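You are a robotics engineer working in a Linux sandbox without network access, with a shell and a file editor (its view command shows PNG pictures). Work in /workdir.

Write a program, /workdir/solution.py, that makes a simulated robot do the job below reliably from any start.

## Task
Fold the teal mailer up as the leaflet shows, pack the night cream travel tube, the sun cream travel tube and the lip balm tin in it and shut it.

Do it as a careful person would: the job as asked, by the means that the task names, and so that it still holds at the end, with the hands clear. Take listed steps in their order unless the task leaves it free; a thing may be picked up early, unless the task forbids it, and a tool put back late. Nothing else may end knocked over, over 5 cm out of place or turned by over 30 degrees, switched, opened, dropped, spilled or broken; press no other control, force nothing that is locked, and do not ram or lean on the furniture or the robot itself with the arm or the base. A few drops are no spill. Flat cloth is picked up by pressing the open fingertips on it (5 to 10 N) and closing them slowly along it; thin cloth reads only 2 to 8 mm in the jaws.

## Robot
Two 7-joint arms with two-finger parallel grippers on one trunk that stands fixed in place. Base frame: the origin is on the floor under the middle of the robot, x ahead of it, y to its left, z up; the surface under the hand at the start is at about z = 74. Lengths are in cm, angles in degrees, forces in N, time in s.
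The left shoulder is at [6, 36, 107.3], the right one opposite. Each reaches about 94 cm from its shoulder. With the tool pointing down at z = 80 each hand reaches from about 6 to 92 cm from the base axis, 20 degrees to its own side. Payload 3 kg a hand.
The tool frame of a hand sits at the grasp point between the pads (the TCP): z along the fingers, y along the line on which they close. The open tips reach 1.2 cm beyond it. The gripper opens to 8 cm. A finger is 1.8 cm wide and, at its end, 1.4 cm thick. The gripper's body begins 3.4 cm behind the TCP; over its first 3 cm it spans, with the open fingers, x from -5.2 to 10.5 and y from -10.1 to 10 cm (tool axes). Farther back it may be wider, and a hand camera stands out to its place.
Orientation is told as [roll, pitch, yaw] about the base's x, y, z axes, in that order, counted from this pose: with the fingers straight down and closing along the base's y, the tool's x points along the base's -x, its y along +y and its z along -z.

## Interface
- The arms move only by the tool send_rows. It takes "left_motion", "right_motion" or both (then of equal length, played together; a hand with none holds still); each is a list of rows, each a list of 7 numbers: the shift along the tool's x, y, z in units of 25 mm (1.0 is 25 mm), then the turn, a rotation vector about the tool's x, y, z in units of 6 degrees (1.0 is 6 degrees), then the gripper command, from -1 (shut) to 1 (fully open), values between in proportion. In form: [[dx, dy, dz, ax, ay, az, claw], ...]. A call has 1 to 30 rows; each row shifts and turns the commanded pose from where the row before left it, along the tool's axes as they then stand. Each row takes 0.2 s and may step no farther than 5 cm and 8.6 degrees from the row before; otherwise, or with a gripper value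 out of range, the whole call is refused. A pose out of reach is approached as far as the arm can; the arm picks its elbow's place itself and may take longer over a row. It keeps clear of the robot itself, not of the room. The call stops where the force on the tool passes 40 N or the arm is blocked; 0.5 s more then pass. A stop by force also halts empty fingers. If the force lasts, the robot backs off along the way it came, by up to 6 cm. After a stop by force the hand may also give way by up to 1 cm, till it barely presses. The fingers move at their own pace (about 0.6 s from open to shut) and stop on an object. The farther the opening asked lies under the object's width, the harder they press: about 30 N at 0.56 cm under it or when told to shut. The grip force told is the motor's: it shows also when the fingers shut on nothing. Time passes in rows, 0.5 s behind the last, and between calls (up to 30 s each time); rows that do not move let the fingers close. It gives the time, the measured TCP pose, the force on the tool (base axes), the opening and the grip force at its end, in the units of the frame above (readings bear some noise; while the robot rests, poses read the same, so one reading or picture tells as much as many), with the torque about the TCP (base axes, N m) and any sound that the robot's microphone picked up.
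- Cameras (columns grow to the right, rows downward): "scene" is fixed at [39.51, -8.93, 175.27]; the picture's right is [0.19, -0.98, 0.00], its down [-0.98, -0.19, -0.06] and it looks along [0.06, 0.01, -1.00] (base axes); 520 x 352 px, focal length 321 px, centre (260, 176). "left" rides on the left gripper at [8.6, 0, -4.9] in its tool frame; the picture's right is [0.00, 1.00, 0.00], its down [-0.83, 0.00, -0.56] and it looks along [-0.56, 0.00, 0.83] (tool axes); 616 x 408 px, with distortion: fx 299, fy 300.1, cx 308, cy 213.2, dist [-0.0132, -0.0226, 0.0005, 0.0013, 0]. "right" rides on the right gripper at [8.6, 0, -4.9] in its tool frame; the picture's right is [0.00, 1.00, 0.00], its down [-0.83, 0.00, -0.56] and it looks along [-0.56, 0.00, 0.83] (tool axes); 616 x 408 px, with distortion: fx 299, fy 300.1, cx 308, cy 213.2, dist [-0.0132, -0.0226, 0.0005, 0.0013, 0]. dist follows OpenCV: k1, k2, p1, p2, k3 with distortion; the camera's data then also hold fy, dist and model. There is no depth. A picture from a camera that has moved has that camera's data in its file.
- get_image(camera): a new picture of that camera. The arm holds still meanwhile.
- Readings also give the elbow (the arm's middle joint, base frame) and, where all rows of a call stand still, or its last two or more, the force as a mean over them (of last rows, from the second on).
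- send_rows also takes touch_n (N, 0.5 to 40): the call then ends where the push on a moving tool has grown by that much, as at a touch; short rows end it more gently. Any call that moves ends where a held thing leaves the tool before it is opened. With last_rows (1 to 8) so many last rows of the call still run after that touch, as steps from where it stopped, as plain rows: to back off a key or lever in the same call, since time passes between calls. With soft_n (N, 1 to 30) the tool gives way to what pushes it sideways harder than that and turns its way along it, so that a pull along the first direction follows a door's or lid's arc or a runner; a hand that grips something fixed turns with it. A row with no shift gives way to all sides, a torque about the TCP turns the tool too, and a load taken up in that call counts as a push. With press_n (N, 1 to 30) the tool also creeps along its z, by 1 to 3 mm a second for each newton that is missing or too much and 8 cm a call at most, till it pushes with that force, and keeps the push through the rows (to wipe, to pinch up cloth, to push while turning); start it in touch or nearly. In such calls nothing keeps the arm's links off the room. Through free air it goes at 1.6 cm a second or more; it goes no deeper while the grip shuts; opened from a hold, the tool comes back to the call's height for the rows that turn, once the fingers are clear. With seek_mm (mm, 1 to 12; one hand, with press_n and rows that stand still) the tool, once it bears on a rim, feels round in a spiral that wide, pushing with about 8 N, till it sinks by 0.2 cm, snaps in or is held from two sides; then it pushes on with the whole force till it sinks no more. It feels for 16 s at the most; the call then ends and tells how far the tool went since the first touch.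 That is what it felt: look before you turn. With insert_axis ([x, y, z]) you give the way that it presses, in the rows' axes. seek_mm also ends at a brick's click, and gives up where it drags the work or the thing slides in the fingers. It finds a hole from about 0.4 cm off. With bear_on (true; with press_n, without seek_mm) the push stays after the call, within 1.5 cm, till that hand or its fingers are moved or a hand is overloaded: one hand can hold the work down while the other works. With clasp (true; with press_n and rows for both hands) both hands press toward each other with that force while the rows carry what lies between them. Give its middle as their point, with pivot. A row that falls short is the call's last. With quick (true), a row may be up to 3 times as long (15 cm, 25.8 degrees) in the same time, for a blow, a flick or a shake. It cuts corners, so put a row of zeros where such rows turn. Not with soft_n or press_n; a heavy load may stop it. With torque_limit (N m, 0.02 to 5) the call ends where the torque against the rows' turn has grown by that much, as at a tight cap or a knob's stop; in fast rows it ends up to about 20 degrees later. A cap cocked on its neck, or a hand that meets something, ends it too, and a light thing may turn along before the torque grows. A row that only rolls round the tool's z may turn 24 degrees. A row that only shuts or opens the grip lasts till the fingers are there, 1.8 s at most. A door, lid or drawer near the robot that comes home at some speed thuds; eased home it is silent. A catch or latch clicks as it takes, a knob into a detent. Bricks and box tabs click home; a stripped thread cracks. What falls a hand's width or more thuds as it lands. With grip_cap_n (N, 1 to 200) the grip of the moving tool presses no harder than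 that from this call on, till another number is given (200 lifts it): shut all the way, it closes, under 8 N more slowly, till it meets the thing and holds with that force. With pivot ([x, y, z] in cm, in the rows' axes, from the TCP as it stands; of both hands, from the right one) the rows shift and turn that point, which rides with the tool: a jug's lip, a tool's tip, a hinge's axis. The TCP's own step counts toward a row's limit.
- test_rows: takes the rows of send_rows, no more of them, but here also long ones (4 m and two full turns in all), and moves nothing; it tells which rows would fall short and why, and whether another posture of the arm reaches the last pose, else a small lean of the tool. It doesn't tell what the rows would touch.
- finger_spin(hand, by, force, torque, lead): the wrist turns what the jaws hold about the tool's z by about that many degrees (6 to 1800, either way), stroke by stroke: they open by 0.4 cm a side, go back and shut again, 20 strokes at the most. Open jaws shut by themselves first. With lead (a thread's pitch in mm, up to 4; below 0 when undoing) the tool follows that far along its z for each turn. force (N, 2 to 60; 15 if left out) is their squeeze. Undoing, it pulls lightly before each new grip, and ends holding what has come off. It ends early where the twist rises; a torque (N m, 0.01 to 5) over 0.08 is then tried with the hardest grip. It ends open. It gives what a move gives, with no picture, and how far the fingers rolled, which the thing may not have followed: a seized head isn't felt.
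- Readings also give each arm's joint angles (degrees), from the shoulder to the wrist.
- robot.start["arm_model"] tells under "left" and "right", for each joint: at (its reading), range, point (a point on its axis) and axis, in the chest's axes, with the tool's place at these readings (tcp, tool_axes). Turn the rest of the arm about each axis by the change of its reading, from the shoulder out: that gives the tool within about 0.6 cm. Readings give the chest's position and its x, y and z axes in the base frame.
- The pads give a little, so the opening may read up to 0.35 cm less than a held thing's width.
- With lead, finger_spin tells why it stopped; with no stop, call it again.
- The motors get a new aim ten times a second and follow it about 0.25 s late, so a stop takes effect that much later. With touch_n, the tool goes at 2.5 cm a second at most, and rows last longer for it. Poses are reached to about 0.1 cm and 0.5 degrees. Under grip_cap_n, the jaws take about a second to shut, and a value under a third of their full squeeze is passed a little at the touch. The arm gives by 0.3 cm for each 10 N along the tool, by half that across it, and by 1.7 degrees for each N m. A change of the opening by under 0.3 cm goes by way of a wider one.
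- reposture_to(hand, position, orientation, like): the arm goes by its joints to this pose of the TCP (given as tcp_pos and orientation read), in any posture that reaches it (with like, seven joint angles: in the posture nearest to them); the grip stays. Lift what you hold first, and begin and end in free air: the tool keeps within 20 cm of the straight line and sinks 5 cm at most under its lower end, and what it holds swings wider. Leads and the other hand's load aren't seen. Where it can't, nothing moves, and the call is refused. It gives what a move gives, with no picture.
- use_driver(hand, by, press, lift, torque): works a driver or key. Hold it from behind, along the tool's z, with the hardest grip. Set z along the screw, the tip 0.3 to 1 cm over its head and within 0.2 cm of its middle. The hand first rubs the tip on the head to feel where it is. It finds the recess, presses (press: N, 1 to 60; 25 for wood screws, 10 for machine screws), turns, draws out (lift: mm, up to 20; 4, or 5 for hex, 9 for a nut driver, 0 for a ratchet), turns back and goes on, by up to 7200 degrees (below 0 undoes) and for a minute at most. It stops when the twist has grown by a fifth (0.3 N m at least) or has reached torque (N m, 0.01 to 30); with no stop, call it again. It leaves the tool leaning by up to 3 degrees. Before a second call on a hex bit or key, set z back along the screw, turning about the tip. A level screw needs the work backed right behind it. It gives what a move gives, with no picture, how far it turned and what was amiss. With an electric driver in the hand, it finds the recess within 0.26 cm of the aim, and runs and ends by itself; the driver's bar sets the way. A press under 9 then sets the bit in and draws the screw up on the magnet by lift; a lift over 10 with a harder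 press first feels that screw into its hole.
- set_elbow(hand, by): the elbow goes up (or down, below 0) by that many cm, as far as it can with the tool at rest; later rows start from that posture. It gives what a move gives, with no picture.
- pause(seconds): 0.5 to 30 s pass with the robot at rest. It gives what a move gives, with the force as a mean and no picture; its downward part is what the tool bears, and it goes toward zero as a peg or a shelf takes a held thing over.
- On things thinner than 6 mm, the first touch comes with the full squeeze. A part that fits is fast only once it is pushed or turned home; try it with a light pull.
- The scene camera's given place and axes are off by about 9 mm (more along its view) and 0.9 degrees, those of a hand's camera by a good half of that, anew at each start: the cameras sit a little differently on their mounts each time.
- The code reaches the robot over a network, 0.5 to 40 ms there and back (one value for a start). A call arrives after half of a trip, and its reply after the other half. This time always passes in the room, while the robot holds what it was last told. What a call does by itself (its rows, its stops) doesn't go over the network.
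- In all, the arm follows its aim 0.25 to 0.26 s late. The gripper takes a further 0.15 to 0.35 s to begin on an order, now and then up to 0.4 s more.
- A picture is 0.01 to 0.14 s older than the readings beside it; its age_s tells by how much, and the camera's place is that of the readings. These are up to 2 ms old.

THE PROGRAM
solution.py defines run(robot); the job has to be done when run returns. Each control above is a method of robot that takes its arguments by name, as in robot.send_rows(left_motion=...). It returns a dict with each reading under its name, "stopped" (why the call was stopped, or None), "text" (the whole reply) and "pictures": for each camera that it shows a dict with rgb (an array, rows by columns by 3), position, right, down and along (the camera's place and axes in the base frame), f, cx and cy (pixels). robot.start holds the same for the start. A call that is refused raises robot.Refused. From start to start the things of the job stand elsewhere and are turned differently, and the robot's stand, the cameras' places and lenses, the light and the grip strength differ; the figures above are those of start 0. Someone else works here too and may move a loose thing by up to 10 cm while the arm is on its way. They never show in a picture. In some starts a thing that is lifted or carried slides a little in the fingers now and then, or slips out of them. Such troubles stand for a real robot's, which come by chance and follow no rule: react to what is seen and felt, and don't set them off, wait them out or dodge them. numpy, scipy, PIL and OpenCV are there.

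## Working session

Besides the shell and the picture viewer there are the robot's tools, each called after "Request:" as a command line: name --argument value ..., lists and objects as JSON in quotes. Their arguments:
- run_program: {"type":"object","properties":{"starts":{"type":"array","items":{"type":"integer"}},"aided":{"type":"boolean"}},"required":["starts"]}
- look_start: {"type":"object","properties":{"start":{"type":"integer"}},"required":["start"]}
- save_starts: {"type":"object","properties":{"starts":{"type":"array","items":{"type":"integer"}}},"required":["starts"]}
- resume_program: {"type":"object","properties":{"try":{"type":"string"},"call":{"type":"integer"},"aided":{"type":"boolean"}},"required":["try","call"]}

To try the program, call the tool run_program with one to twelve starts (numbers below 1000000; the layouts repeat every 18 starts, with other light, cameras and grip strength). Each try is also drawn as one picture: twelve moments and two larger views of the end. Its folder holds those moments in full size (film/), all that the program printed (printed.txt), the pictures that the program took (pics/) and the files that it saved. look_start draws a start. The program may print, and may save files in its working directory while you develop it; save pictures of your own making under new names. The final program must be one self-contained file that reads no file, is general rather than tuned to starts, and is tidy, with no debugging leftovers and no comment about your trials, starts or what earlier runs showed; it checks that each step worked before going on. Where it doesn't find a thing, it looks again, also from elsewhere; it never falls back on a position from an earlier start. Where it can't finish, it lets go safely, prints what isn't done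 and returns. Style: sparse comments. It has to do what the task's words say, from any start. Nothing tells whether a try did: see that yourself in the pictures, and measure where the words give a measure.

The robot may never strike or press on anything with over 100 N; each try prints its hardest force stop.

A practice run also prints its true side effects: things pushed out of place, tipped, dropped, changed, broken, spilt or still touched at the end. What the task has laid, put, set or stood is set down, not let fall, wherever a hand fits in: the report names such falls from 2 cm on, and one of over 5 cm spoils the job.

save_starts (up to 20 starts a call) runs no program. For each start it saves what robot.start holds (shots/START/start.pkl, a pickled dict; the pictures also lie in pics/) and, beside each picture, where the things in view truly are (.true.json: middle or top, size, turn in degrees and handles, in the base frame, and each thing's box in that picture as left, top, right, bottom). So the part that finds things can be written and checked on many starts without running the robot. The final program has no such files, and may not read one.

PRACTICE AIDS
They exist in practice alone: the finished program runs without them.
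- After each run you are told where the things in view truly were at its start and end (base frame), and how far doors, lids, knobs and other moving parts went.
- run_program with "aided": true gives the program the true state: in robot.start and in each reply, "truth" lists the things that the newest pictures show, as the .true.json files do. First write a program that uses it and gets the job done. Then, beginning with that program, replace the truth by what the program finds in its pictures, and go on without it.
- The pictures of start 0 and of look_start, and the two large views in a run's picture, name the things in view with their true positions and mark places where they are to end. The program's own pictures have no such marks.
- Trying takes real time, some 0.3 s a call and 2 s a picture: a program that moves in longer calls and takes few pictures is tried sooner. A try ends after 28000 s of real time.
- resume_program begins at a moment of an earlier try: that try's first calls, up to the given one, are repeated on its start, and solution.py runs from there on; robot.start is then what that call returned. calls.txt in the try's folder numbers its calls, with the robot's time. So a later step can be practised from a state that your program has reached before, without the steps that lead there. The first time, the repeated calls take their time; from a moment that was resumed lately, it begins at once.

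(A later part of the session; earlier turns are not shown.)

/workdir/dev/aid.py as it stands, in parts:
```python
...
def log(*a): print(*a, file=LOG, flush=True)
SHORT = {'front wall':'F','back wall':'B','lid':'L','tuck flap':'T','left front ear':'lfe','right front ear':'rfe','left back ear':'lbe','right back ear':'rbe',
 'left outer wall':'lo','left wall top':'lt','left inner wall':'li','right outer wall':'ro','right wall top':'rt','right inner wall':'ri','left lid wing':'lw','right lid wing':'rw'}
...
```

```bash
cd /workdir; dev/L 068 49 '' 200 | sed -n '/== the right side wall/,$p' | grep -vE 'drawn|seat:(closed|pinched|held)' | cut -c1-215 | head -70
```

```text
== the right side wall t=394
== loosening the right side t=394
[191] hold l:[-4.8 -5.5 3.1] f[-0.1 -0.6 8.7] w0.31 M[53.7, 0.1, 74.1],-90.0,0 F=90 B=54 L=8 lfe=93 rfe=90 lbe=84 rbe=89
[193] tipped l:[-4.8 -3.2 7.7] f[0.5 -0.1 -0.1] w0.31 r:[25.9 -2.8 28.7] f[0.6 0.3 -0.8] w8.01 M[54.3, 0.1, 76.6],-90.0,26 F=90 B=55 L=8 lfe=93 rfe=90 lbe=84 rbe=89
[196] caught l:[-4.9 -5.5 3.1] f[-2.4 -0.9 7.] w0.31 r:[21. -3.1 1.4] f[1.1 -0.5 -0.3] w0.00 M[53.9, 0.3, 74.1],-89.0,0 F=89 B=55 lfe=93 rfe=90 lbe=84 ro=10 rt=6 ri=5
[197] lifted l:[-4.9 -5.5 3.1] f[-2.1 -0.8 7.9] w0.31 r:[8.7 -1.5 10.] f[0.8 0.4 -1.6] w0.00 M[53.8, 0.2, 74.2],-89.0,0 F=89 lfe=93 rfe=90 lbe=84 rbe=91 ro=90 rt=10 ri=8
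[199] led l:[-4.7 -6.6 3.1] f[1.6 -0.4 0.4] w0.31 M[53.5, 0.0, 74.2],-90.0,1 F=73 B=56 lfe=93 rfe=90 lbe=84 ro=42
[200] let go l:[-4.8 -6.6 3.1] f[-0.3 0.2 0.] w4.01 M[53.5, 0.0, 74.1],-90.0,0 F=68 B=56 lfe=93 rfe=90 lbe=84 ro=42
 resync left [0.34 0.02 -0.11] [0.1 0.1 0.]
[205] look [53.5 0.1] -89.8 fit0.95 mis0.006 err[-0. 0.1] 0.2 ro=44/42 F=69/nan B=56/nan
[209] hold r:[2.4 -5.7 3.] f[2.1 -2. 10.1] w0.29 M[53.4, 0.0, 74.1],-90.0,0 F=90 B=57 L=8 lfe=93 rfe=90 lbe=84 rbe=89 ro=42
[212] touch l:[-7.8 6.9 5.4] f[-1.3 1. 5.5] w6.81 M[53.5, -0.1, 74.1],-91.0,0 F=90 B=58 L=8 lfe=93 rfe=90 lbe=85 ro=42
[218] braced l:[-8. 3.3 5.1] f[-3.6 0.6 16.5] w6.75 M[53.5, -0.1, 74.1],-90.0,0 F=90 B=91 lfe=95 rfe=90 lbe=81 rbe=89 ro=42 lw=-2
[219] led r:[2.4 -5.7 3.] f[-1.7 2.7 -2.8] w0.29 M[53.5, -0.2, 74.2],-91.0,0 F=90 B=91 lfe=95 rfe=90 lbe=81 rbe=89 ro=42
[220] let go r:[2.4 -5.7 3.1] f[0.1 -0.3 -0.1] w3.98 M[53.5, -0.2, 74.1],-91.0,0 F=90 B=90 lfe=95 rfe=90 lbe=81 rbe=89 ro=42
[223] raised l:[-8.7 0.2 6.] f[-16.5 1.5 18.2] w6.75 r:[11.8 -1.4 10.5] f[23.9 -3.7 6.6] w0.00 M[53.8, 1.7, 74.5],-91.0,2 F=92 lfe=126 rfe=90 lbe=113 lo=3 ro=68 rt=3 ri=2 lw=-10 rw=2
 (224) stopped in row 4 (right hand): FORCE at 44 N
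!! trouble stopped in row 4 (right hand): FORCE 
[224] trouble l:[-9.8 0.5 6.1] f[-2.2 0.8 3.7] w6.78 r:[11.3 -1.1 9.6] f[2. -0.6 -0.9] w0.80 M[54.2, 3.1, 74.3],-91.0,1 F=88 lfe=127 rfe=90 lbe=109 ro=68 rt=3 ri=2 lw=-6
[237] look [54.2 2.5] -91.3 fit0.93 mis0.006 err[0. -0.] 0.7 F=69/nan B=64/nan rbe=76/nan rfe=76/90 ro=37/nan rt=8/1 ri=9/1 lbe=76/84 lfe=76/93
== the right side wall t=494
[241] hold r:[2.4 -5.6 3.3] f[2.9 0.1 11.7] w0.27 M[54.3, 2.6, 74.1],-91.0,0 F=89 B=63 L=8 lfe=93 rfe=90 lbe=84 rbe=89 ro=42
[244] touch l:[-7.8 6. 5.6] f[-0.7 -0.3 5.7] w6.77 M[54.4, 2.5, 74.1],-92.0,0 F=89 B=64 L=8 lfe=93 rfe=90 lbe=84 ro=42 lw=-5
[249] braced l:[-8.1 3.4 5.2] f[-2.6 -0.1 15.5] w6.81 M[54.4, 2.5, 74.1],-91.0,0 F=90 B=89 lfe=93 rfe=90 lbe=80 rbe=89 ro=42 lw=-5
[250] led r:[2.4 -5.7 3.3] f[-3.2 3.6 -0.7] w0.27 M[54.3, 2.5, 74.1],-92.0,0 F=89 B=88 lfe=93 rfe=90 lbe=80 rbe=89 ro=42 lw=-5
[251] let go r:[2.4 -5.8 3.3] f[-0.2 0.4 -0.7] w3.96 M[54.1, 2.4, 74.1],-93.0,0 F=90 B=88 lfe=94 rfe=90 lbe=75 rbe=89 ro=42 lw=-5
[254] raised l:[-7.9 -0. 6.] f[-0.5 1.1 16.4] w6.76 r:[10.6 -1.5 10.] f[0.3 -1.1 0.4] w0.00 M[54.1, 2.4, 74.2],-93.0,0 lfe=94 rfe=90 lbe=74 rbe=89 ro=87 rt=4 ri=3 lw=-5 rw=-4
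[255] rolled l:[-7.9 -0. 6.] f[0.3 1. 15.7] w6.76 r:[7.8 -1.6 1.6] f[-1.9 0.4 1.] w4.03 M[54.1, 2.4, 74.1],-93.0,0 F=90 lfe=95 rfe=90 lbe=75 rbe=90 ro=90 rt=99 ri=45 lw=-5
 (256) stopped in row 5 (right hand): the held thing left the tool; the commanded pose is now the measured one
 (265) heard: click, click
[265] seat:pressed tip[9. -1.43 1.24] f[4.7 -5.8 15.2] w0.99 g3.4 o90.4 t81.6 i98.2 x=8.64
[267] seat:seated tip[8.9 -1.33 1.1] f[3. -4.7 19.5] w1.39 g0.0 o90.5 t89.6 i90.8 x=8.69
[268] seat:home tip[8.9 -1.32 1.1] f[2.2 -5.4 19.8] w1.39 g0.0 o90.5 t89.6 i90.8 x=8.69
[275] look [54. 2.6] -91.3 fit0.84 mis0.010 err[0. 0.1] 0.7 F=89/nan B=83/nan rbe=89/nan rfe=89/90 ro=90/89 rt=89/88 ri=89/91 lbe=79/78 lfe=76/93
== the left side wall t=570
== moving the mailer t=570
[279] dragged l:[-2.5 -5.8 3.] f[0.7 0.8 0.] w0.28 M[53.9, -0.1, 74.2],-90.0,0 F=89 B=85 L=7 lfe=93 rfe=90 lbe=78 ro=90 rt=88 ri=91
[280] led l:[-2.5 -5.8 3.] f[0.5 -0.2 1.] w0.28 M[53.9, -0.1, 74.2],-90.0,0 F=89 B=85 L=7 lfe=93 rfe=90 lbe=78 ro=90 rt=88 ri=91
[281] let go l:[-2.5 -5.8 3.] f[-0. -1. 0.3] w3.96 M[53.9, -0.1, 74.1],-90.0,0 F=89 B=85 L=8 lfe=93 rfe=90 lbe=78 ro=90 rt=88 ri=91
[285] look [54. -0.] -89.8 fit0.86 mis0.011 err[0.1 0.1] 0.2 F=91/nan B=83/nan rbe=90/nan rfe=89/90 ro=91/90 rt=89/88 ri=89/91 lbe=80/78 lfe=75/93
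[289] hold r:[5.2 -5.7 3.] f[2.4 -1.9 11.1] w0.27 M[54.0, 0.0, 74.1],-90.0,0 F=90 B=85 L=8 lfe=93 rfe=90 lbe=78 rbe=89 ro=90 rt=88 ri=91 rw=-4
[291] tipped l:[-26. -2.9 28.8] f[0.3 0.6 -0.6] w7.98 r:[5.1 -3.4 7.8] f[0.3 -0. 0.2] w0.27 M[54.5, 0.1, 76.7],-90.0,26 F=90 B=85 L=8 lfe=93 rfe=90 lbe=78 rbe=89 ro=90 rt=88 ri=91 rw=-4
[294] caught l:[-21.2 -3.1 1.4] f[-0.8 -0.4 -0.3] w0.03 r:[5.1 -5.6 3.] f[2.1 0.6 9.2] w0.27 M[54.1, 0.0, 74.1],-91.0,0 F=89 B=84 lfe=93 rfe=90 rbe=89 lo=10 lt=6 li=6 ro=90 rt=88 ri=91
[295] lifted l:[-8.8 -1.5 10.1] f[-2. -0.4 0.1] w0.03 r:[5.1 -5.6 3.] f[1.7 -0.3 10.7] w0.27 M[54.1, 0.0, 74.2],-91.0,0 F=89 lfe=93 rfe=90 rbe=89 lo=90 lt=10 li=9 ro=90 rt=88 ri=91 lw=-5
[296] rolled l:[-7.8 -1.5 1.9] f[1. -0. 1.8] w4.04 r:[5.1 -5.6 3.] f[1.7 -0.7 8.8] w0.27 M[54.1, 0.0, 74.1],-91.0,0 F=89 lfe=93 rfe=90 lbe=90 rbe=89 lo=90 lt=93 li=50 ro=90 rt=88 ri=91
 (304) heard: click, click
[304] seat:pressed tip[-9.16 -1.33 1.24] f[-4.4 -0.2 12.4] w1.00 g4.4 o90.3 t80.8 i98.8 x=8.62
[306] seat:seated tip[-8.98 -1.31 1.12] f[0.5 -4.4 17.4] w1.39 g0.0 o90.4 t88.9 i91.5 x=8.69
[307] seat:home tip[-8.98 -1.31 1.12] f[-1. -5.3 19.8] w1.39 g0.1 o90.4 t89.0 i91.5 x=8.70
[310] led r:[5. -5.7 3.1] f[-0.1 1.3 1.2] w0.27 M[53.9, 0.1, 74.2],-90.0,1 F=89 lfe=90 rfe=90 lbe=89 lo=90 lt=88 li=92 ro=90 rt=88 ri=91 lw=-5
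[311] let go r:[5. -5.7 3.1] f[0.2 0.3 -1.1] w4.00 M[53.9, 0.2, 74.1],-90.0,0 F=89 lfe=90 rfe=90 lbe=89 lo=90 lt=88 li=92 ro=90 rt=88 ri=91 lw=-5
[315] look [54. 0.3] -90.1 fit0.75 mis0.014 err[0.1 0.1] -0.1 F=91/nan B=83/nan lbe=80/nan lfe=90/90 lo=93/90 lt=45/88 li=62/92 rbe=105/nan rfe=88/90
== the left side wall t=644
[319] hold r:[5. -5.7 3.4] f[3. -1.9 11.3] w0.28 M[54.0, 0.2, 74.1],-90.0,0 F=89 B=85 L=8 lfe=90 rfe=90 rbe=89 li=92 ro=90 rt=88 ri=91 rw=-4
[321] rolled l:[-7.8 -1.4 1.8] f[0.6 -0.3 0.1] w4.00 r:[5. -5.7 3.4] f[1.2 -1.3 10.6] w0.28 M[54.0, 0.2, 74.1],-90.0,0 F=90 lfe=90 rfe=90 lbe=89 rbe=89 lo=90 lt=88 li=92 ro=90 rt=88 ri=91
[327] seat:pressed tip[-9. -1.34 1.18] f[-3.1 -5.1 14.2] w0.95 g2.6 o89.7 t86.2 i94.2 x=8.69
[329] seat:seated tip[-8.91 -1.3 1.13] f[-2.2 -5.5 18.8] w1.36 g0.0 o90.5 t88.5 i91.9 x=8.69
[335] seat:pressed tip[-9.04 -1.38 1.17] f[-3.1 -1.4 13.] w0.98 g2.8 o89.8 t86.3 i94.1 x=8.69
[337] seat:seated tip[-8.91 -1.38 1.13] f[-3.8 -7.2 17.8] w1.35 g0.0 o90.5 t89.0 i91.4 x=8.69
[343] seat:pressed tip[-9.03 -1.51 1.15] f[-0.9 -3.1 10.8] w0.99 g2.4 o89.6 t86.7 i93.8 x=8.70
[345] seat:seated tip[-8.92 -1.43 1.12] f[-1.8 -4.5 16.3] w1.37 g0.0 o90.5 t88.6 i91.8 x=8.69
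[351] seat:pressed tip[-9.04 -1.34 1.16] f[-3.8 -5.1 14.6] w0.97 g2.8 o89.8 t86.4 i94.0 x=8.69
[353] seat:seated tip[-8.88 -1.35 1.13] f[-1.7 -7.1 18.] w1.34 g0.1 o90.5 t88.7 i91.7 x=8.69
[357] led r:[5. -5.8 3.5] f[-0.1 -0.6 0.2] w0.28 M[53.9, 0.2, 74.3],-90.0,0 F=90 lfe=90 rfe=90 lbe=89 lo=90 lt=87 li=92 ro=90 rt=88 ri=91 lw=-5
[358] let go r:[4.9 -5.8 3.5] f[0.2 0.2 0.2] w3.99 M[53.8, 0.2, 74.1],-90.0,0 F=90 lfe=90 rfe=90 lbe=89 lo=90 lt=87 li=92 ro=90 rt=88 ri=91 lw=-5
[362] look [53.9 0.3] -90.1 fit0.74 mis0.017 err[0.1 0.1] -0.1 F=91/nan B=83/nan lbe=81/nan lfe=90/90 lo=92/90 lt=45/87 li=62/92 rbe=106/nan rfe=88/90
== the left side wall t=728
[366] hold r:[5.3 -5.6 3.3] f[1.7 -2.1 8.5] w0.29 M[54.0, 0.3, 74.1],-90.0,0 F=90 B=84 L=8 lfe=90 rfe=90 rbe=89 li=92 ro=90 rt=88 ri=91 rw=-4
[368] rolled l:[-7.9 -1.5 1.8] f[-0.5 -0.1 -0.7] w3.93 r:[5.3 -5.6 3.2] f[1.3 -0.5 7.7] w0.29 M[54.0, 0.3, 74.1],-90.0,0 F=90 lfe=90 rfe=90 lbe=89 rbe=89 lo=90 lt=87 li=92 ro=90 rt=88 ri=91
[374] seat:pressed tip[-9.02 -1.44 1.19] f[-0.2 -4. 14.7] w0.95 g2.6 o89.6 t86.4 i94.1 x=8.70
```

```bash
cd /workdir && cat > dev/S <<'EOF'
#!/bin/bash
# summary of a run
cd /workdir; r=$1
Q=1 dev/L $r '*' '!!|GIVE|DONE|FORCE|SHORT|ARMS|leant' 150 | awk '/^##/{c=0} c++<'${2:-7}
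for d in runs/${r}_start*; do echo -n "${d#*start}: "; grep -E '^==' $d/log.txt | sed -E 's/^== //; s/ t=.*//; s/the //g; s/ cream tube//; s/ wall//;s/pushing blank to table edge/push/;s/clearing /c:/;s/ away//;s/moving mailer/mv/;s/packing /p:/;s/lip balm //;s/left /l/;s/right /r/;s/loosening /loose/' | tr '\n' ' '; grep -E 'seat:pressed|heard' $d/log.txt | awk '/heard/{printf " C"; next} {printf " %s",$(NF-2)}'; grep look $d/log.txt | tail -2 | sed -E 's/.*(fit[0-9.]+).*(L=[-0-9]+).*/ \1 \2/' | tr -d '\n'; echo; done
EOF
chmod +x dev/S; dev/S 068
```

```text
## 068_start38 369 729.4 s get_image
 (212) ARMS gap 0.3 l5 l5 | q [47,32,-14,126,18,24,19] [42,28,-8,131,83,28,-132]
DONE t=729
## 068_start40 406 811.1 s get_image
!! trouble the lip balm tin is not in the fingers
DONE t=811
## 068_start41 453 877.4 s get_image
!! trouble stopped in row 7 (left hand): the held thing left the tool; the comman
!! trouble the lip balm tin is not in the fingers
 (288) stopped in row 2 (left hand): FORCE at 40 N
DONE t=877
## 068_start43 429 872.5 s get_image
!! trouble the lip balm tin is not in the fingers
DONE t=872
## 068_start49 409 813.1 s get_image
 (224) stopped in row 4 (right hand): FORCE at 44 N
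!! trouble stopped in row 4 (right hand): FORCE 
GIVE UP the left side wall did not succeed
## 068_start50 396 793.2 s get_image
 (231) stopped in row 3 (left hand): FORCE at 40 N
DONE t=793
## 068_start51 392 763.0 s get_image
!! trouble the night cream tube is not in the fingers
!! trouble the night cream tube is not in the fingers
DONE t=763
## 068_start52 374 764.5 s get_image
 (191) stopped in row 6 (right hand): FORCE at 40 N
DONE t=764
## 068_start53 404 791.1 s get_image
DONE t=791
## 068_start54 354 722.4 s get_image
DONE t=722
## 068_start60 408 823.7 s get_image
 (65) stopped in row 5 (right hand): FORCE at 40 N
 (78) stopped in row 6 (right hand): FORCE at 40 N
DONE t=824
## 068_start62 451 858.2 s get_image
!! trouble stopped in row 4 (right hand): the held thing left the tool; the comma
!! trouble stopped in row 12 (left hand): the held thing left the tool; the comma
DONE t=858
38: c:night c:sun front push back mv lears mv rears rside looserside lside p:tin p:sun p:night lwing rwing lid lid  C t82.9 C t80.5 fit0.91 L=97 fit0.92 L=91
40: c:night c:tin c:sun front push push back mv lears mv rears rside looserside lside p:tin p:tin p:sun p:night lwing rwing lid mv  C t83.7 C t82.3 fit0.70 L=1 fit0.88 L=96
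41: c:night c:night c:sun c:tin c:tin front push push push push back mv lears mv rears rside looserside lside p:tin p:sun p:night lwing rwing lid  C t81.1 C t82.6 fit0.71 L=1 fit0.90 L=90
43: c:night c:sun c:tin front push push push push back mv lears mv rears rside looserside lside p:tin p:tin p:sun p:night lwing rwing lid  C t83.4 C t82.7 fit0.78 L=2 fit0.92 L=91
49: c:night c:tin c:sun front push push push back mv lears mv rears rside looserside rside lside mv lside lside  C t81.6 C t80.8 t86.2 t86.3 t86.7 t86.4 t86.4 t86.0 t85.7 t86.1[362] look [53.9  0.3] -90.1 fit0.74 mis0.017 err[0.1 0.1] -0.1 F=91/nan B=83/nan lbe=81/nan lfe=90/90 lo=92/90 lt=45/87 li=62/92 rbe=106/nan rfe=88/90[409] look [54.   0.4] -90.1 fit0.74 mis0.017 err[0.  0.1] -0.1 F=91/nan B=83/nan lbe=81/nan lfe=90/90 lo=92/90 lt=45/88 li=62/92 rbe=106/nan rfe=88/90
50: c:night c:sun front push push push push back mv lears mv rears rside looserside lside p:tin p:sun p:night lwing rwing lid  C t81.4 C t81.6 fit0.78 L=2 fit0.90 L=92
51: c:sun c:night c:night front push push back mv lears mv rears rside looserside lside p:tin p:sun p:night p:night lwing rwing lid  C t83.9 C t82.1 fit0.85 L=2 fit0.93 L=92
52: c:sun front push push push back mv lears mv rears rside looserside lside p:tin p:sun p:night lwing rwing lid  C t83.1 C t82.8 fit0.73 L=1 fit0.89 L=97
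53: c:night c:tin c:sun front push push push back mv lears mv rears rside looserside lside p:tin p:sun p:night lwing rwing lid  C t83.0 C t82.1 fit0.90 L=1 fit0.95 L=91
54: c:sun c:night front push back mv lears mv rears rside looserside lside p:tin p:sun p:night lwing rwing lid  C t80.5 C t82.5 fit0.79 L=1 fit0.90 L=95
60: c:night c:sun c:tin front push push push push back mv lears mv rears rside looserside lside p:tin p:sun p:night lwing rwing lid  C t83.3 C t83.3 fit0.83 L=1 fit0.90 L=90
62: c:night c:tin c:sun front push push push back mv lears mv rears rside looserside lside p:tin p:tin p:sun p:night p:night lwing rwing lid  C t82.5 C t82.9 fit0.84 L=1 fit0.90 L=91
```

```bash
cd /workdir && wc -l src/*.py && cat src/90_job.py
```

```text
  240 src/10_core.py
   39 src/20_model.py
  191 src/30_vision.py
  105 src/35_things.py
   93 src/40_slide.py
  113 src/50_walls.py
   21 src/60_ears.py
  107 src/70_sides.py
   52 src/75_pack.py
   74 src/80_lid.py
  418 src/90_job.py
 1453 total


def ears(s):
    return [('back ear', s), ('front ear', s)]


def side(s):
    return [('outer', s), ('top', s), ('inner', s)]


class Job:
    # Poses for a round of pictures: x, y to the hand's side, height, heading of the camera, lean.
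    ROUND = ((44, 21, 34, 180, 0), (55, 25, 30, 90, 0), (58, 21, 30, 0, 0), (55, 22, 19, 90, -22), (52, 30, 17, 90, 20))

    def __init__(self, robot):
        self.H = Hands(robot)
        self.fixes = {h: np.zeros(7) for h in SIDE}
        self.box, self.table, self.z = None, None, 74.0
        self.guesses, self.creases = [], []
        self.items, self.packed, self.regripped, self.lifted = {}, set(), set(), set()
        self.left_to_do = ['folding the mailer', *(f'packing the {name}' for name in SLOTS), 'shutting the lid']

    def snap(self, h):
        return View(h, self.H.call('get_image', camera=h)['pictures'][h], self.H.width(h), self.fixes[h])

    def pictures(self, x, y, z, swing, tilt, middle=0):
        """Takes a picture with each hand, from poses that mirror each other."""
        poses = {h: (vec(x, middle + y * s, self.z + z), lean(level(s * swing), tilt)) for h, s in SIDE.items()}
        self.H.move({h: [(*pose, None), (*pose, 8)] for h, pose in poses.items()}, miss=np.inf)
        if swing == 90 and not tilt:
            for h, pose in poses.items():
                self.H.straighten(h, *pose)
        return [self.snap(h) for h in SIDE]

    def survey(self):
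        """Finds the blank, and by it the errors of the hand cameras; then the table and the items."""
        views = self.pictures(*self.ROUND[0])
        for pose in self.ROUND[1:3] + (None,):
            box = locate(views, search(views, Frame((60, 0, self.z), 0), 27, range(-180, 180, 10), 3))
            if box.misfit < .1:
                break
            if pose is None:
                raise GiveUp('the blank was not found')
            views += self.pictures(*pose)
        for pose in self.ROUND[len(views) // 2:]:
            views += self.pictures(*pose, np.clip(box.world(MIDDLE)[1], -8, 8))
        box = refine(views, box, fixes=[*self.fixes.values()], widths=(12, 8, 5, 3, 2, 1.2, .8, .8), height=1)
        self.items = {name: item for name in SLOTS if (item := find_item(views, name, box.origin[2]))}
        self.z = self.feel_table(box, Table(views, box, self.items.values()))
        self.box = refine(views, box.moved((self.z - box.origin[2]) * Z), fixes=[*self.fixes.values()], widths=(3, 2, 1.2, .8, .8))
        self.items = {name: item for name in SLOTS if (item := find_item(views, name, self.z))}
        self.table = Table(views, self.box, self.items.values())
        self.home = Frame((max(54, self.table.edge.origin[0] + 9), 0, self.z), -90)
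        log('survey z %.2f vision %.2f edge' % (self.z, box.origin[2]), self.table.edge.origin[0], self.table.edge.yaw, self.box.fit)  #DBG
        report(self, 'survey')  #DBG

    def feel_table(self, box, table):
        taken = np.vstack([*spots(box, BORDERS), *spots(box, FACES), *(spine(*named) for named in self.items.items())])
        places = [vec(x, y, table.z) for x in range(46, 68, 2) for y in range(18, 50, 2)]
        p = max(places, key=lambda p: min(apart(p, taken) - 3, table.room(p, standing=True)[0], 7) - abs(p[1] - 30) / 50)
        self.H.go('left', (p + 14 * Z, lean(Y), 0), *eased(p + 1.8 * Z, lean(Y), 0), may_stop=True)
        touched = not self.H.go('left', (p + .5 * Z, lean(Y), 0), step=.05, touch_n=4)
        z = self.H.point('left')[2]
        log('   felt', touched, z, self.H.force('left'))  #DBG
        self.H.away({'left': 16 * Z})
        return z if touched and abs(z - table.z) < .45 else table.z

    def expect(self, *outcomes, also=()):
        """Notes what the next action should do to the creases, the likeliest outcome first."""
        self.guesses = [self.box.bent(angles) for angles in (*outcomes, {})]
        self.creases = list(dict.fromkeys([*outcomes[0], *also]))

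    def look(self):
        """Finds the mailer and the angles of the creases that were worked on."""
        guesses, self.guesses = self.guesses or [self.box], []
        x, y, _ = guesses[0].world((0, 3, 0))
        views = self.pictures(np.clip(x - 6, 46, 62), 26, 30, 90, 0, np.clip(y, -10, 10))
        for pose in (self.ROUND[0], self.ROUND[2], None):
            self.box = best_fit(views, guesses, self.creases)
            report(self, 'look')  #DBG
            if self.box.misfit < .06:
                return self.follow_items(views)
            if pose:
                views += self.pictures(*pose)
                guesses += [search(views, self.box, 21, range(-180, 180, 12), 3)]
        raise GiveUp('the mailer does not look as it should')

    def follow_items(self, views):
        for name in self.items.keys() - self.packed:
            seen = find_item(views, name, self.z)
            if seen and 3 < norm(seen.origin - self.items[name].origin) < 20:
                self.items[name] = seen
                report_item(self, name)  #DBG

    def draw_back(self):
        """Lets go and takes both hands out of the box."""
        H = self.H
        for h in sorted(SIDE, key=lambda h: h in list(H.loads)[:1]):
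            H.aim[h] = H.pose(h)
            if H.aim[h][0][2] < self.z + 25:
                try:
                    H.away({h: .3 * Z})
                    H.stay(h, 3, min(H.width(h) + 2, 8))
                    H.away({h: Z})
                    H.away({h: -8 * H.aim[h][1][:, 2]}, step=1)
                    H.away({h: max(self.z + 24 - H.aim[h][0][2], 1) * Z}, step=2)
                except Trouble as trouble:
                    print(f'The {h} hand is hindered: {trouble}')

    def attempt(self, what, act):
        log('==', what, 't=%.0f' % self.H.read['time_s'])  #DBG
        try:
            act()
            self.look()
        except Trouble as trouble:
            print(f'Trouble with {what}: {trouble}')
            log('!! trouble', str(trouble)[:70]); st(self.H, 'trouble', self.box)  #DBG
            self.draw_back()
            self.look()

    def until(self, what, done, act, tries=4):
        """Acts and looks until the check holds."""
        for _ in range(tries):
            if done():
                return
            self.attempt(what, act)
        if not done():
            raise GiveUp(f'{what} did not succeed')

    def is_at(self, goal, reach, turn):
        miss = abs(goal.local(self.box.origin))
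        return bool((miss[:2] < reach).all() and abs(wrap(self.box.yaw - goal.yaw)) < turn)

    def locked(self, s):
        return min(map(self.box.angle, ('front', 'back', ('outer', s)))) > 78 and sum(map(self.box.angle, side(s))) > 235

    def bring(self, goal, reach=(2.5, 2), turn=5):
        def act():
            self.guesses = [Frame(goal.origin, goal.yaw, self.box.angles), self.box]
            drag(self.H, self.box, goal, not self.locked(1))

        for slack in (1, 1.2, 1.6, 2):
            if self.is_at(goal, slack * vec(*reach), slack * turn):
                return
            self.attempt('moving the mailer', act)
        raise Trouble('the mailer could not be moved into place')

    def find(self, name, views=()):
        """Looks for an item in these pictures, then from all round."""
        item = find_item(views, name, self.z)
        for pose in ((55, 25, 30, 90, 0), (44, 36, 32, 180, 0), (64, 36, 30, 0, 0), (44, 16, 34, 180, 0), (55, 44, 32, 90, -12)):
            if item is None:
                self.draw_back()
                item = find_item(self.pictures(*pose), name, self.z)
        if item is None:
            raise GiveUp(f'the {name} was not found')
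        self.items[name] = item
        report_item(self, name)  #DBG
        return item

    def others(self, name):
        return np.vstack([99 * Y, *(spine(other, item) for other, item in self.items.items() if other not in {name, *self.packed})])

    def pick(self, name):
        """Grips an item after a last look from above; gives the hand and where the item lies in the tool frame."""
        H, item = self.H, self.items.get(name) or self.find(name)
        for _ in range(4):
            h = 'left' if item.origin[1] > 0 else 'right'
            p, R = grip_pose(h, name, item, self.others(name))
            H.go(h, *[(p + 13 * Z, R, 7)] * 2)
            before, item = item, self.find(name, [self.snap(h)])
            if norm(item.origin - before.origin) < 2.5 and norm(H.aim[h][0] - p) < 14:
                break
        p, R = grip_pose(h, name, item, self.others(name))
        H.go(h, (p + 3 * Z, R, 7))
        if not H.go(h, (p, R, 7), step=.5, touch_n=6):
            raise Trouble(f'a finger came down on the {name}')
        H.stay(h, 5, 0)
        held(self, h, name, 'gripped')  #DBG
        self.check_grip(h, name)
        return h, R.T @ (item.origin - H.pose(h)[0]) * (1, 0, 1)

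    def check_grip(self, h, name):
        if abs(self.H.width(h) - ITEMS[name][2]) > .7:
            raise Trouble(f'the {name} is not in the fingers')

    def park(self, name, sweep):
        H = self.H
        h, inside = self.pick(name)
        item, others = self.items[name], self.others(name)
        place, R = parking_place(name, item, others, sweep, self.table), lean(-X)
        up = (1 if apart(np.linspace(item.origin, place.origin, 20), others) > 10 else 3.2) * Z
        p = place.origin - R @ inside
        H.go(h, (H.aim[h][0] + up, H.aim[h][1], 0), (p + up, R, 0), (p + .1 * Z, R, 0), step=2)
        held(self, h, name, 'parked')  #DBG
        self.check_grip(h, name)
        H.stay(h, 3, 7)
        H.go(h, *[(p + 13 * Z, R, 7)] * 2)
        self.find(name, [self.snap(h)])

    def clear_items(self, goal):
        for name in SLOTS:
            if name not in self.items:
                self.find(name)
        sweep = np.linspace(self.box.world(MIDDLE), goal.world(MIDDLE), 8)
        for name in sorted(SLOTS, key=lambda name: -abs(self.items[name].origin[1])):
            self.until(f'clearing the {name} away', lambda: abs(self.items[name].origin[1]) > 35.5 and apart(self.items[name].origin, sweep) > 31.5,
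                       lambda: self.park(name, sweep), 4)

    def push_to(self, goal):
        def stroke():
            to, places = plan_push(self.box, goal, self.table)
            log('   push to', to.origin, to.yaw, places)  #DBG
            self.guesses = [between(self.box, to, t).bent(self.box.angles) for t in (1, .5, 0)]
            push_blank(self.H, self.box, to, places)

        self.until('pushing the blank to the table edge', lambda: self.is_at(goal, (2.5, .6), 4), stroke, 16)

    def fold_walls(self):
        edge = self.table.edge
        at_front, at_back = Frame(edge.world((8.6, 0, 0)), edge.yaw - 90), Frame((min(edge.origin[0] + 14, 55), 2, self.z), -155)

        def front():
            self.push_to(at_front)
            self.expect({'front': 70})
            fold_front(self.H, self.box)

        def back():
            self.bring(at_back, (1.5, 1.9), 4)
            self.expect({'back': 65}, also=['front', 'lid'])
            fold_back(self.H, self.box)

        self.clear_items(at_front)
        self.until('the front wall', lambda: self.box.angle('front') > 55, front)
        self.until('the back wall', lambda: self.box.angle('back') > 52, back)

    def fold_ears(self, h):
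        s = -SIDE[h]

        def act():
            self.bring(self.home)
            self.expect(dict.fromkeys(ears(s), 74), also=['front', 'back'])
            hold_front(self.H, OTHER[h], self.box, -5.4 * s, 28)
            for name, way in zip(ears(s), (back_ear_way, front_ear_way)):
                if self.box.angle(name) < 55:
                    self.H.go(h, *way(self.box, s), step=1.5)
                    st(self.H, name[0], self.box, [h])  #DBG
            self.H.away({h: self.box.R @ vec(10 * s, 0, 8)})
            release_front(self.H, OTHER[h], self.box, not self.locked(1))

        self.until(f'the {h} ears', lambda: min(map(self.box.angle, ears(s))) > 55, act)

    def free_side(self, h):
        """A front ear that has sprung back keeps its side down, so it is swept anew if the side did not rise."""
        s = -SIDE[h]
        if s in self.lifted and self.box.angle(('outer', s)) < 24:
            self.H.go(h, *front_ear_way(self.box, s), step=1.5)
        self.lifted.add(s)

    def fold_sides(self):
        H = self.H

        def rolled(s):
            self.expect(dict.fromkeys(['front', 'back', *ears(s), *side(s)], 89), dict(zip(side(s), (48, 39, 62))), also=ears(-s))

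        def loosen():
            self.bring(self.home)
            self.expect({('outer', 1): 45}, also=['front', 'back'])
            hold_front(H, 'left', self.box, -5)
            self.free_side('right')
            lift_side(H, 'right', self.box)
            H.go('right', *raise_way(self.box, 1, (75, 60, 45, 38)), across(self.box, 1, 21, -1.5, 12, 20, 0, 1.4))
            release_front(H, 'left', self.box, True)

        def first():
            self.until('loosening the right side', lambda: self.box.angle(('outer', 1)) > 28, loosen)
            self.bring(self.home)
            rolled(1)
            hold_front(H, 'right', self.box, 2.4, tilt=0)
            brace(H, self.box)
            release_front(H, 'right', self.box, False)
            roll_side(H, 'right', self.box)
            H.away({'left': 1.5 * Z})
            H.away({'left': self.box.R @ vec(-8, 0, 6)})

        def second():
            self.bring(self.home)
            rolled(-1)
            hold_front(H, 'right', self.box, 5.3, 30, 2.4)
            self.free_side('left')
            roll_side(H, 'left', self.box)
            release_front(H, 'right', self.box, False)

        for name, s, act in (('right', 1, first), ('left', -1, second)):
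            clicks = H.clicks + 2
            try:
                self.until(f'the {name} side wall', lambda: self.locked(s) and H.clicks >= clicks, act)
            except GiveUp:
                if not self.locked(s):
                    raise
                print(f'The {name} side wall stands, but its tabs were not heard to click.')
        self.box = self.box.bent(dict.fromkeys(['front', 'back', *ears(1), *ears(-1), *side(1), *side(-1)], 89.5))

    def inspect(self, name):
        """Looks into the box, notes whether the item is in it and gives the places that are taken."""
        h = 'left' if SLOTS[name][0] < 0 else 'right'
        self.H.go(h, *[self.box.put((SLOTS[name][0] / 2, -1.5, z), lean(-Y, 3)) for z in (14, 12)], (*self.box.put((0, -1.5, 12), lean(-Y, 3))[:2], 8))
        view = self.snap(h)
        areas = {other: covered(view, self.box, other) for other in SLOTS}
        known = sum(AREAS[other] for other in self.packed - {name} if ITEMS[other][1] is ITEMS[name][1])
        log('   inspect', name, len(areas[name]) / 9, known)  #DBG
        if len(areas[name]) / 9 > known + .45 * AREAS[name]:
            self.packed.add(name)
        return h, np.unique(np.vstack([*areas.values()]), axis=0)

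    def put_in(self, name, x, y):
        H, box, R = self.H, self.box, lean(-Y, 3)
        h, inside = self.pick(name)
        source, gripped = H.aim[h], seat(self.snap(h), name)
        outside, floor = -SIDE[h] * 20, 2.63 - inside[2]

        def pose(x, y, z):
            return box.put((x, y, z), R, 0, inside)

        def height():
            return box.local(H.point(h, inside))[2]

        def firm():
            self.check_grip(h, name)
            now = seat(self.snap(h), name)
            held(self, h, name, 'seat %d %d' % (gripped, now))  #DBG
            return abs(now - gripped) < 12 or name in self.regripped

        low = 1.2 if apart(np.linspace(self.items[name].origin, box.world((outside, -2, 0)), 20), self.others(name)) > 10 else 3.2
        H.go(h, (source[0] + low * Z, source[1], 0), pose(outside * 1.15, -2, low), step=2)
        self.check_grip(h, name)
        H.go(h, pose(outside, -2, 7.3), pose(x, min(y, -1), 7.3), pose(x, y - .2, 6.6), step=2)
        for shift in (0, .5, -.5):
            if not firm():
                break
            H.go(h, pose(x, y + shift, 6.6))
            H.go(h, pose(x, y + shift, floor), step=.5, touch_n=6)
            held(self, h, name, 'in')  #DBG
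            self.check_grip(h, name)
            if height() < floor + 1.1:
                H.stay(h, 3, H.width(h) + .9)
                H.go(h, box.put((x, min(y - .5, -1), 10), R))
                return h
            H.away({h: (6.6 - height()) * Z})
        self.regripped.add(name)
        H.go(h, pose(x, min(y, -1), 8.5), pose(outside, -2, 8.5), (source[0] + 3.5 * Z, source[1], 0), step=2)
        H.go(h, (*source, 0), step=.5, touch_n=4)
        raise Trouble(f'the {name} was put back, as it did not go in cleanly')

    def pack(self, name):
        def act():
            self.bring(self.home)
            self.creases = ['lid']
            h, taken = self.inspect(name)
            if name not in self.packed:
                self.H.go(h, self.box.put((-26 * SIDE[h], -3, 22), lean(-Y)))
                used = self.put_in(name, *free_slot(name, taken))
                if used != h:
                    self.H.go(used, self.box.put((-26 * SIDE[used], -3, 22), lean(-Y)))
                self.inspect(name)

        self.until(f'packing the {name}', lambda: name in self.packed, act, 5)

    def fold_wing(self, h):
        wing = 'wing', -SIDE[h]

        def act():
            self.bring(self.home)
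            self.expect({wing: 96}, also=['lid'])
            hold_front(self.H, OTHER[h], self.box, 1.6 * SIDE[h], 6, 2.7)
            fold_wing(self.H, h, self.box)
            self.H.go(h, self.box.put((-26 * SIDE[h], -4, 29), lean(-SIDE[h] * X)))
            release_front(self.H, OTHER[h], self.box, False)

        self.until(f'the {h} wing', lambda: self.box.angle(wing) > 86, act)

    def shut(self):
        def act():
            if self.box.angle('lid') < 12:
                self.bring(self.home, (2.5, 1.5), 4)
            self.expect({'lid': 90, 'tuck': 90}, {'lid': 80, 'tuck': 50}, {'lid': 47, 'tuck': 45}, {'lid': 20, 'tuck': 40})
            upright = self.box.angle('lid') < 36
            if upright:
                fold_tuck(self.H, self.box)
            shut_lid(self.H, self.box, upright)

        self.until('the lid', lambda: self.box.angle('lid') > 84 and self.box.angle('tuck') > 78, act, 4)

    def work(self):
        self.survey()
        self.fold_walls()
        for h in SIDE:
            self.fold_ears(h)
        self.fold_sides()
        self.left_to_do.pop(0)
        for name in SLOTS:
            self.pack(name)
            self.left_to_do.pop(0)
        for h in SIDE:
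            self.fold_wing(h)
        self.shut()


def run(robot):
    job = Job(robot)
    try:
        job.work()
        print('The mailer is folded, packed and shut.')
        log('DONE t=%.0f' % job.H.read['time_s'])  #DBG
    except (GiveUp, Trouble) as reason:
        log('GIVE UP', reason)  #DBG
        job.draw_back()
        print(f'Stopped: {reason}. Not done: {", ".join(job.left_to_do)}.')
```

```bash
cd /workdir && cat src/10_core.py src/20_model.py
```

```text
"""Folds the mailer, packs the three items into it and shuts it. Lengths in cm, angles in degrees."""
import re
from itertools import product

import cv2
import numpy as np
from scipy.ndimage import map_coordinates
from scipy.optimize import nnls
from scipy.spatial.transform import Rotation
from scipy.stats import siegelslopes

X, Y, Z = np.eye(3)
DOWN = np.diag([-1.0, 1.0, -1.0])
SIDE = {'left': 1, 'right': -1}
OTHER = {'left': 'right', 'right': 'left'}

# Points of the finger ends in the tool frame; the camera is on the side of TRAIL.
TIP = np.array([0, 0, 1.23])
LEAD = np.array([-0.88, 0, 1.23])
TRAIL = np.array([0.88, 0, 1.23])
CAMERA_AT = np.array([8.6, 0, -4.9])
CAMERA_AXES = np.array([[0, -.827, -.562], [1, 0, 0], [0, -.562, .827]])


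class Trouble(Exception):
    """A step went wrong; it may be tried again."""


class GiveUp(Exception):
    """The job cannot be finished."""


def vec(*a):
    return np.array(a, float)


def norm(a):
    return float(np.linalg.norm(a))


def unit(a):
    return np.asarray(a, float) / norm(a)


def cos(a):
    return np.cos(np.radians(a))


def sin(a):
    return np.sin(np.radians(a))


def wrap(a):
    return (a + 180) % 360 - 180


def heading(d):
    return float(np.degrees(np.arctan2(d[1], d[0])))


def level(a):
    return vec(cos(a), sin(a), 0)


def from_rotvec(v):
    return cv2.Rodrigues(np.radians(np.asarray(v, float)))[0]


def rot(axis, deg):
    return from_rotvec(unit(axis) * deg)


def rotvec(R):
    return np.degrees(Rotation.from_matrix(R).as_rotvec())


def lean(out, deg=0, roll=0):
    """Tool axes: camera towards out, wrist leaning that way by deg and sideways by roll."""
    out = unit(out)
    return rot(np.cross(Z, out), deg) @ np.column_stack([out, np.cross(out, Z), -Z]) @ rot(X, roll)


def split(R, hand):
    """A tool orientation as its yaw, within the range of that wrist, and its tilt."""
    axis = np.cross(Z, -R[:, 2])
    tilt = np.zeros(3) if norm(axis) < 1e-9 else unit(axis) * np.degrees(np.arctan2(norm(axis), -R[2, 2]))
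    middle = -76 * SIDE[hand]
    return np.r_[middle + wrap(heading(-from_rotvec(-tilt) @ R[:, 0]) - middle), tilt]


def join(q):
    return from_rotvec(q[1:]) @ rot(Z, q[0]) @ DOWN


def eased(p, R, width):
    """Poses that come down on this one ever more slowly."""
    return [(p + z * Z, R, width) for z in (2.6, 1.2, .45, .1, 0)]


class Frame:
    """A level frame; that of the mailer also holds the angles of its creases."""

    def __init__(self, origin, yaw, angles=None):
        self.origin, self.yaw, self.R = np.array(origin, float), float(wrap(yaw)), rot(Z, yaw)
        self.angles = angles or {}

    def world(self, p):
        return self.origin + np.asarray(p, float) @ self.R.T

    def local(self, p):
        return (np.asarray(p, float) - self.origin) @ self.R

    def put(self, p, R, width=None, point=TIP):
        """The tool pose that brings a point of the tool to p."""
        R = self.R @ R
        return self.world(p) - R @ point, R, width

    def turned(self, about, deg):
        return Frame(about + rot(Z, deg) @ (self.origin - about), self.yaw + deg, self.angles)

    def angle(self, name):
        return self.angles.get(name, 0)

    def moved(self, shift):
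        return Frame(self.origin + shift, self.yaw, self.angles)

    def bent(self, angles):
        return Frame(self.origin, self.yaw, {**self.angles, **angles})


class Hands:
    def __init__(self, robot):
        self.robot, self.read = robot, dict(robot.start)
        self.aim = {h: self.pose(h) for h in SIDE}
        self.grip = {h: self.width(h) for h in SIDE}
        self.loads, self.clicks = {}, 0

    def pose(self, h):
        R = Rotation.from_euler('xyz', self.read[h + '_orientation'], degrees=True).as_matrix()
        return vec(*self.read[h + '_tcp_pos']), R @ DOWN

    def point(self, h, point=TIP):
        p, R = self.pose(h)
        return p + R @ point

    def force(self, h):
        return vec(*self.read[h + '_ft_force'])

    def width(self, h):
        return self.read[h + '_gripper_width']

    def call(self, name, **args):
        try:
            reply = getattr(self.robot, name)(**args)
        except self.robot.Refused as refusal:
            raise Trouble(str(refusal))
        self.read.update(reply)
        self.clicks += reply['text'].count('click')
        return reply

    def plan(self, ways, step, turn):
        """Cuts the ways between poses into steps of one row each."""
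        now = {h: (self.aim[h][0], split(self.aim[h][1], h), self.grip[h]) for h in ways}
        steps = {h: [] for h in ways}
        for goals in zip(*ways.values()):
            new = {h: (np.array(p, float), split(R, h), now[h][2] if w is None else w) for h, (p, R, w) in zip(ways, goals)}
            n = max(max(norm(new[h][0] - now[h][0]) / step, norm(new[h][1] - now[h][1]) / turn) for h in ways)
            n = max(1, int(np.ceil(n - 1e-6)))
            for h in ways:
                (p0, q0, _), (p1, q1, w) = now[h], new[h]
                steps[h] += [(p0 + (p1 - p0) * t, join(q0 + (q1 - q0) * t), w) for t in np.arange(1, n + 1) / n]
            now = new
        return steps

    def rows(self, h, steps):
        rows, (p0, R0) = [], self.aim[h]
        for p, R, w in steps:
            rows.append([*map(float, R0.T @ (p - p0) / 2.5), *map(float, rotvec(R0.T @ R) / 6), float(np.clip(w / 4 - 1, -1, 1))])
            p0, R0 = p, R
        return rows

    def move(self, ways, step=3.0, turn=7.0, miss=3.0, may_stop=False, jolts=2, **options):
        """Plays poses (position, axes, opening) with one hand or both; False if an allowed stop ended them."""
        steps = self.plan(ways, step, turn)
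        self.loads = {h: load for h, load in self.loads.items() if h not in ways}
        for i in range(0, len(next(iter(steps.values()))), 30):
            part = {h: steps[h][i:i + 30] for h in ways}
            reply = self.call('send_rows', **{h + '_motion': self.rows(h, part[h]) for h in ways}, **options)
            off = max(norm(self.pose(h)[0] - part[h][-1][0]) for h in ways)
            cut = reply['stopped'] or off > (.4 if 'out of reach' in reply['text'] else 2) and 'press_n' not in options
            for h in ways:
                self.aim[h], self.grip[h] = self.pose(h) if cut or 'press_n' in options else part[h][-1][:2], part[h][-1][2]
            jolt = re.search(r'row (\d+) \((\w+) hand\): the force on the tool passed', reply['stopped'] or '')
            if jolts and jolt and jolt[2] in self.loads:
                self.aim[jolt[2]] = self.pose(jolt[2])
                self.press(jolt[2], self.loads[jolt[2]])
                rest = {h: steps[h][i + min(int(jolt[1]), len(part[h])) - 1:] for h in ways}
                return self.move(rest, step, turn, miss, may_stop, jolts - 1, **options)
            if reply['stopped'] and not (may_stop or 'touch_n' in options):
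                raise Trouble(reply['stopped'])
            if cut and not reply['stopped'] and max(norm(self.aim[h][0] - ways[h][-1][0]) for h in ways) > miss:
                raise Trouble('a pose was out of reach')
            if cut:
                return not reply['stopped']
        return True

    def go(self, h, *poses, **options):
        return self.move({h: poses}, **options)

    def stay(self, h, rows, width=None, may_stop=False, **options):
        """Rows that stand still; if a jolt ends them, they are played again."""
        for last in (False, False, True):
            if self.go(h, *[(*self.aim[h], width)] * rows, may_stop=may_stop or not last, **options):
                return

    def pressing(self, h, force):
        """Options for a push straight down; the arm gives twice as much along the tool as across it."""
        return {'press_n': force, 'insert_axis': unit(-self.aim[h][1][2] * (1, 1, 2)).tolist()}

    def press(self, h, force, rows=7, may_stop=False):
        """The push stays until the hand is moved, and is renewed if a jolt ends it."""
        self.stay(h, rows, may_stop=may_stop, **self.pressing(h, force))
        self.loads[h] = force

    def away(self, shifts, **options):
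        """Moves hands off what they touch."""
        self.move({h: [(self.aim[h][0] + d, self.aim[h][1], None)] for h, d in shifts.items()}, miss=np.inf, **options)
        for h in shifts:
            self.aim[h] = self.pose(h)

    def straighten(self, h, p, R):
        """Brings an arm that has wound itself up, or is stuck short of this pose, back to its plain posture."""
        plain = vec(20, -5, -7, 129, 0, 56, -76)
        if norm(self.pose(h)[0] - self.aim[h][0]) > .35 or norm(rotvec(self.pose(h)[1].T @ self.aim[h][1])) > 1.5:
            log('   resync', h, self.pose(h)[0] - self.aim[h][0], rotvec(self.pose(h)[1].T @ self.aim[h][1]))  #DBG
            self.aim[h] = self.pose(h)
        if norm(self.pose(h)[0] - p) > 3 or max(abs(self.read[h + '_joint angles'] - plain)[[0, 2, 4]]) > 40:
            orientation = Rotation.from_matrix(R @ DOWN).as_euler('xyz', degrees=True)
            self.call('reposture_to', hand=h, position=p.tolist(), orientation=orientation.tolist(), like=plain.tolist())
            self.aim[h] = self.pose(h)


def mirrored(half):
    return half + [(-x, y) for x, y in half[::-1]]


def side_panels(s):
    def part(parent, hinge, outline):
        return parent, (s * hinge, 0), s * X, [(s * x, y) for x, y in outline]

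    ear = [(9, 5.9), (14.2, 5.9), (14.2, 9.2), (11.9, 10.8), (9, 10.9)]
    return {('front ear', s): part('front', 9, [(x, -y) for x, y in ear]),
            ('back ear', s): part('back', 9, ear),
            ('outer', s): part('base', 9.33, [(9.33, -5.8), (14.82, -5.8), (14.82, 5.8), (9.33, 5.8)]),
            ('top', s): part(('outer', s), 14.82, [(14.82, -5.4), (15.5, -5.4), (15.5, 5.4), (14.82, 5.4)]),
            ('inner', s): part(('top', s), 15.5, [(15.5, -5.3), (20.8, -5.05), (20.8, 5.05), (15.5, 5.3)]),
            ('wing', s): part('lid', 8.2, [(8.2, 11.2), (10.3, 12.3), (11.65, 13.9), (12.75, 15.9), (12.75, 19.8), (8.2, 21.5)])}


# The flat blank: x to the right, y towards the lid. Each panel: parent, point on its crease, way out from it, outline.
PANELS = {
    'base': (None, None, None, mirrored([(9.33, -5.65), (9.33, 5.65)])),
    'front': ('base', (0, -5.65), -Y, mirrored([(.01, -10), (.8, -10.35), (1.1, -11.1), (9, -11.1), (9, -5.65)])),
    'back': ('base', (0, 5.65), Y, mirrored([(9, 5.65), (9, 11.15)])),
    'lid': ('back', (0, 11.15), Y, mirrored([(8.2, 11.15), (8.2, 22.1)])),
    'tuck': ('lid', (0, 22.1), Y, mirrored([(7.7, 22.1), (7.7, 25.4), (7.05, 26.35), (6.1, 27)])),
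    **side_panels(1), **side_panels(-1)}


def folded(angles):
    """For each panel, the turn and shift that take it from the flat blank to its folded place."""
    places = {}
    for name, (parent, crease, out, _) in PANELS.items():
        R, t = places.get(parent, (np.eye(3), np.zeros(3)))
        if angles.get(name):
            c, turn = vec(*crease, .15), from_rotvec((out[1] * angles[name], -out[0] * angles[name], 0))
            R, t = R @ turn, t + R @ (c - turn @ c)
        places[name] = R, t
    return places
```

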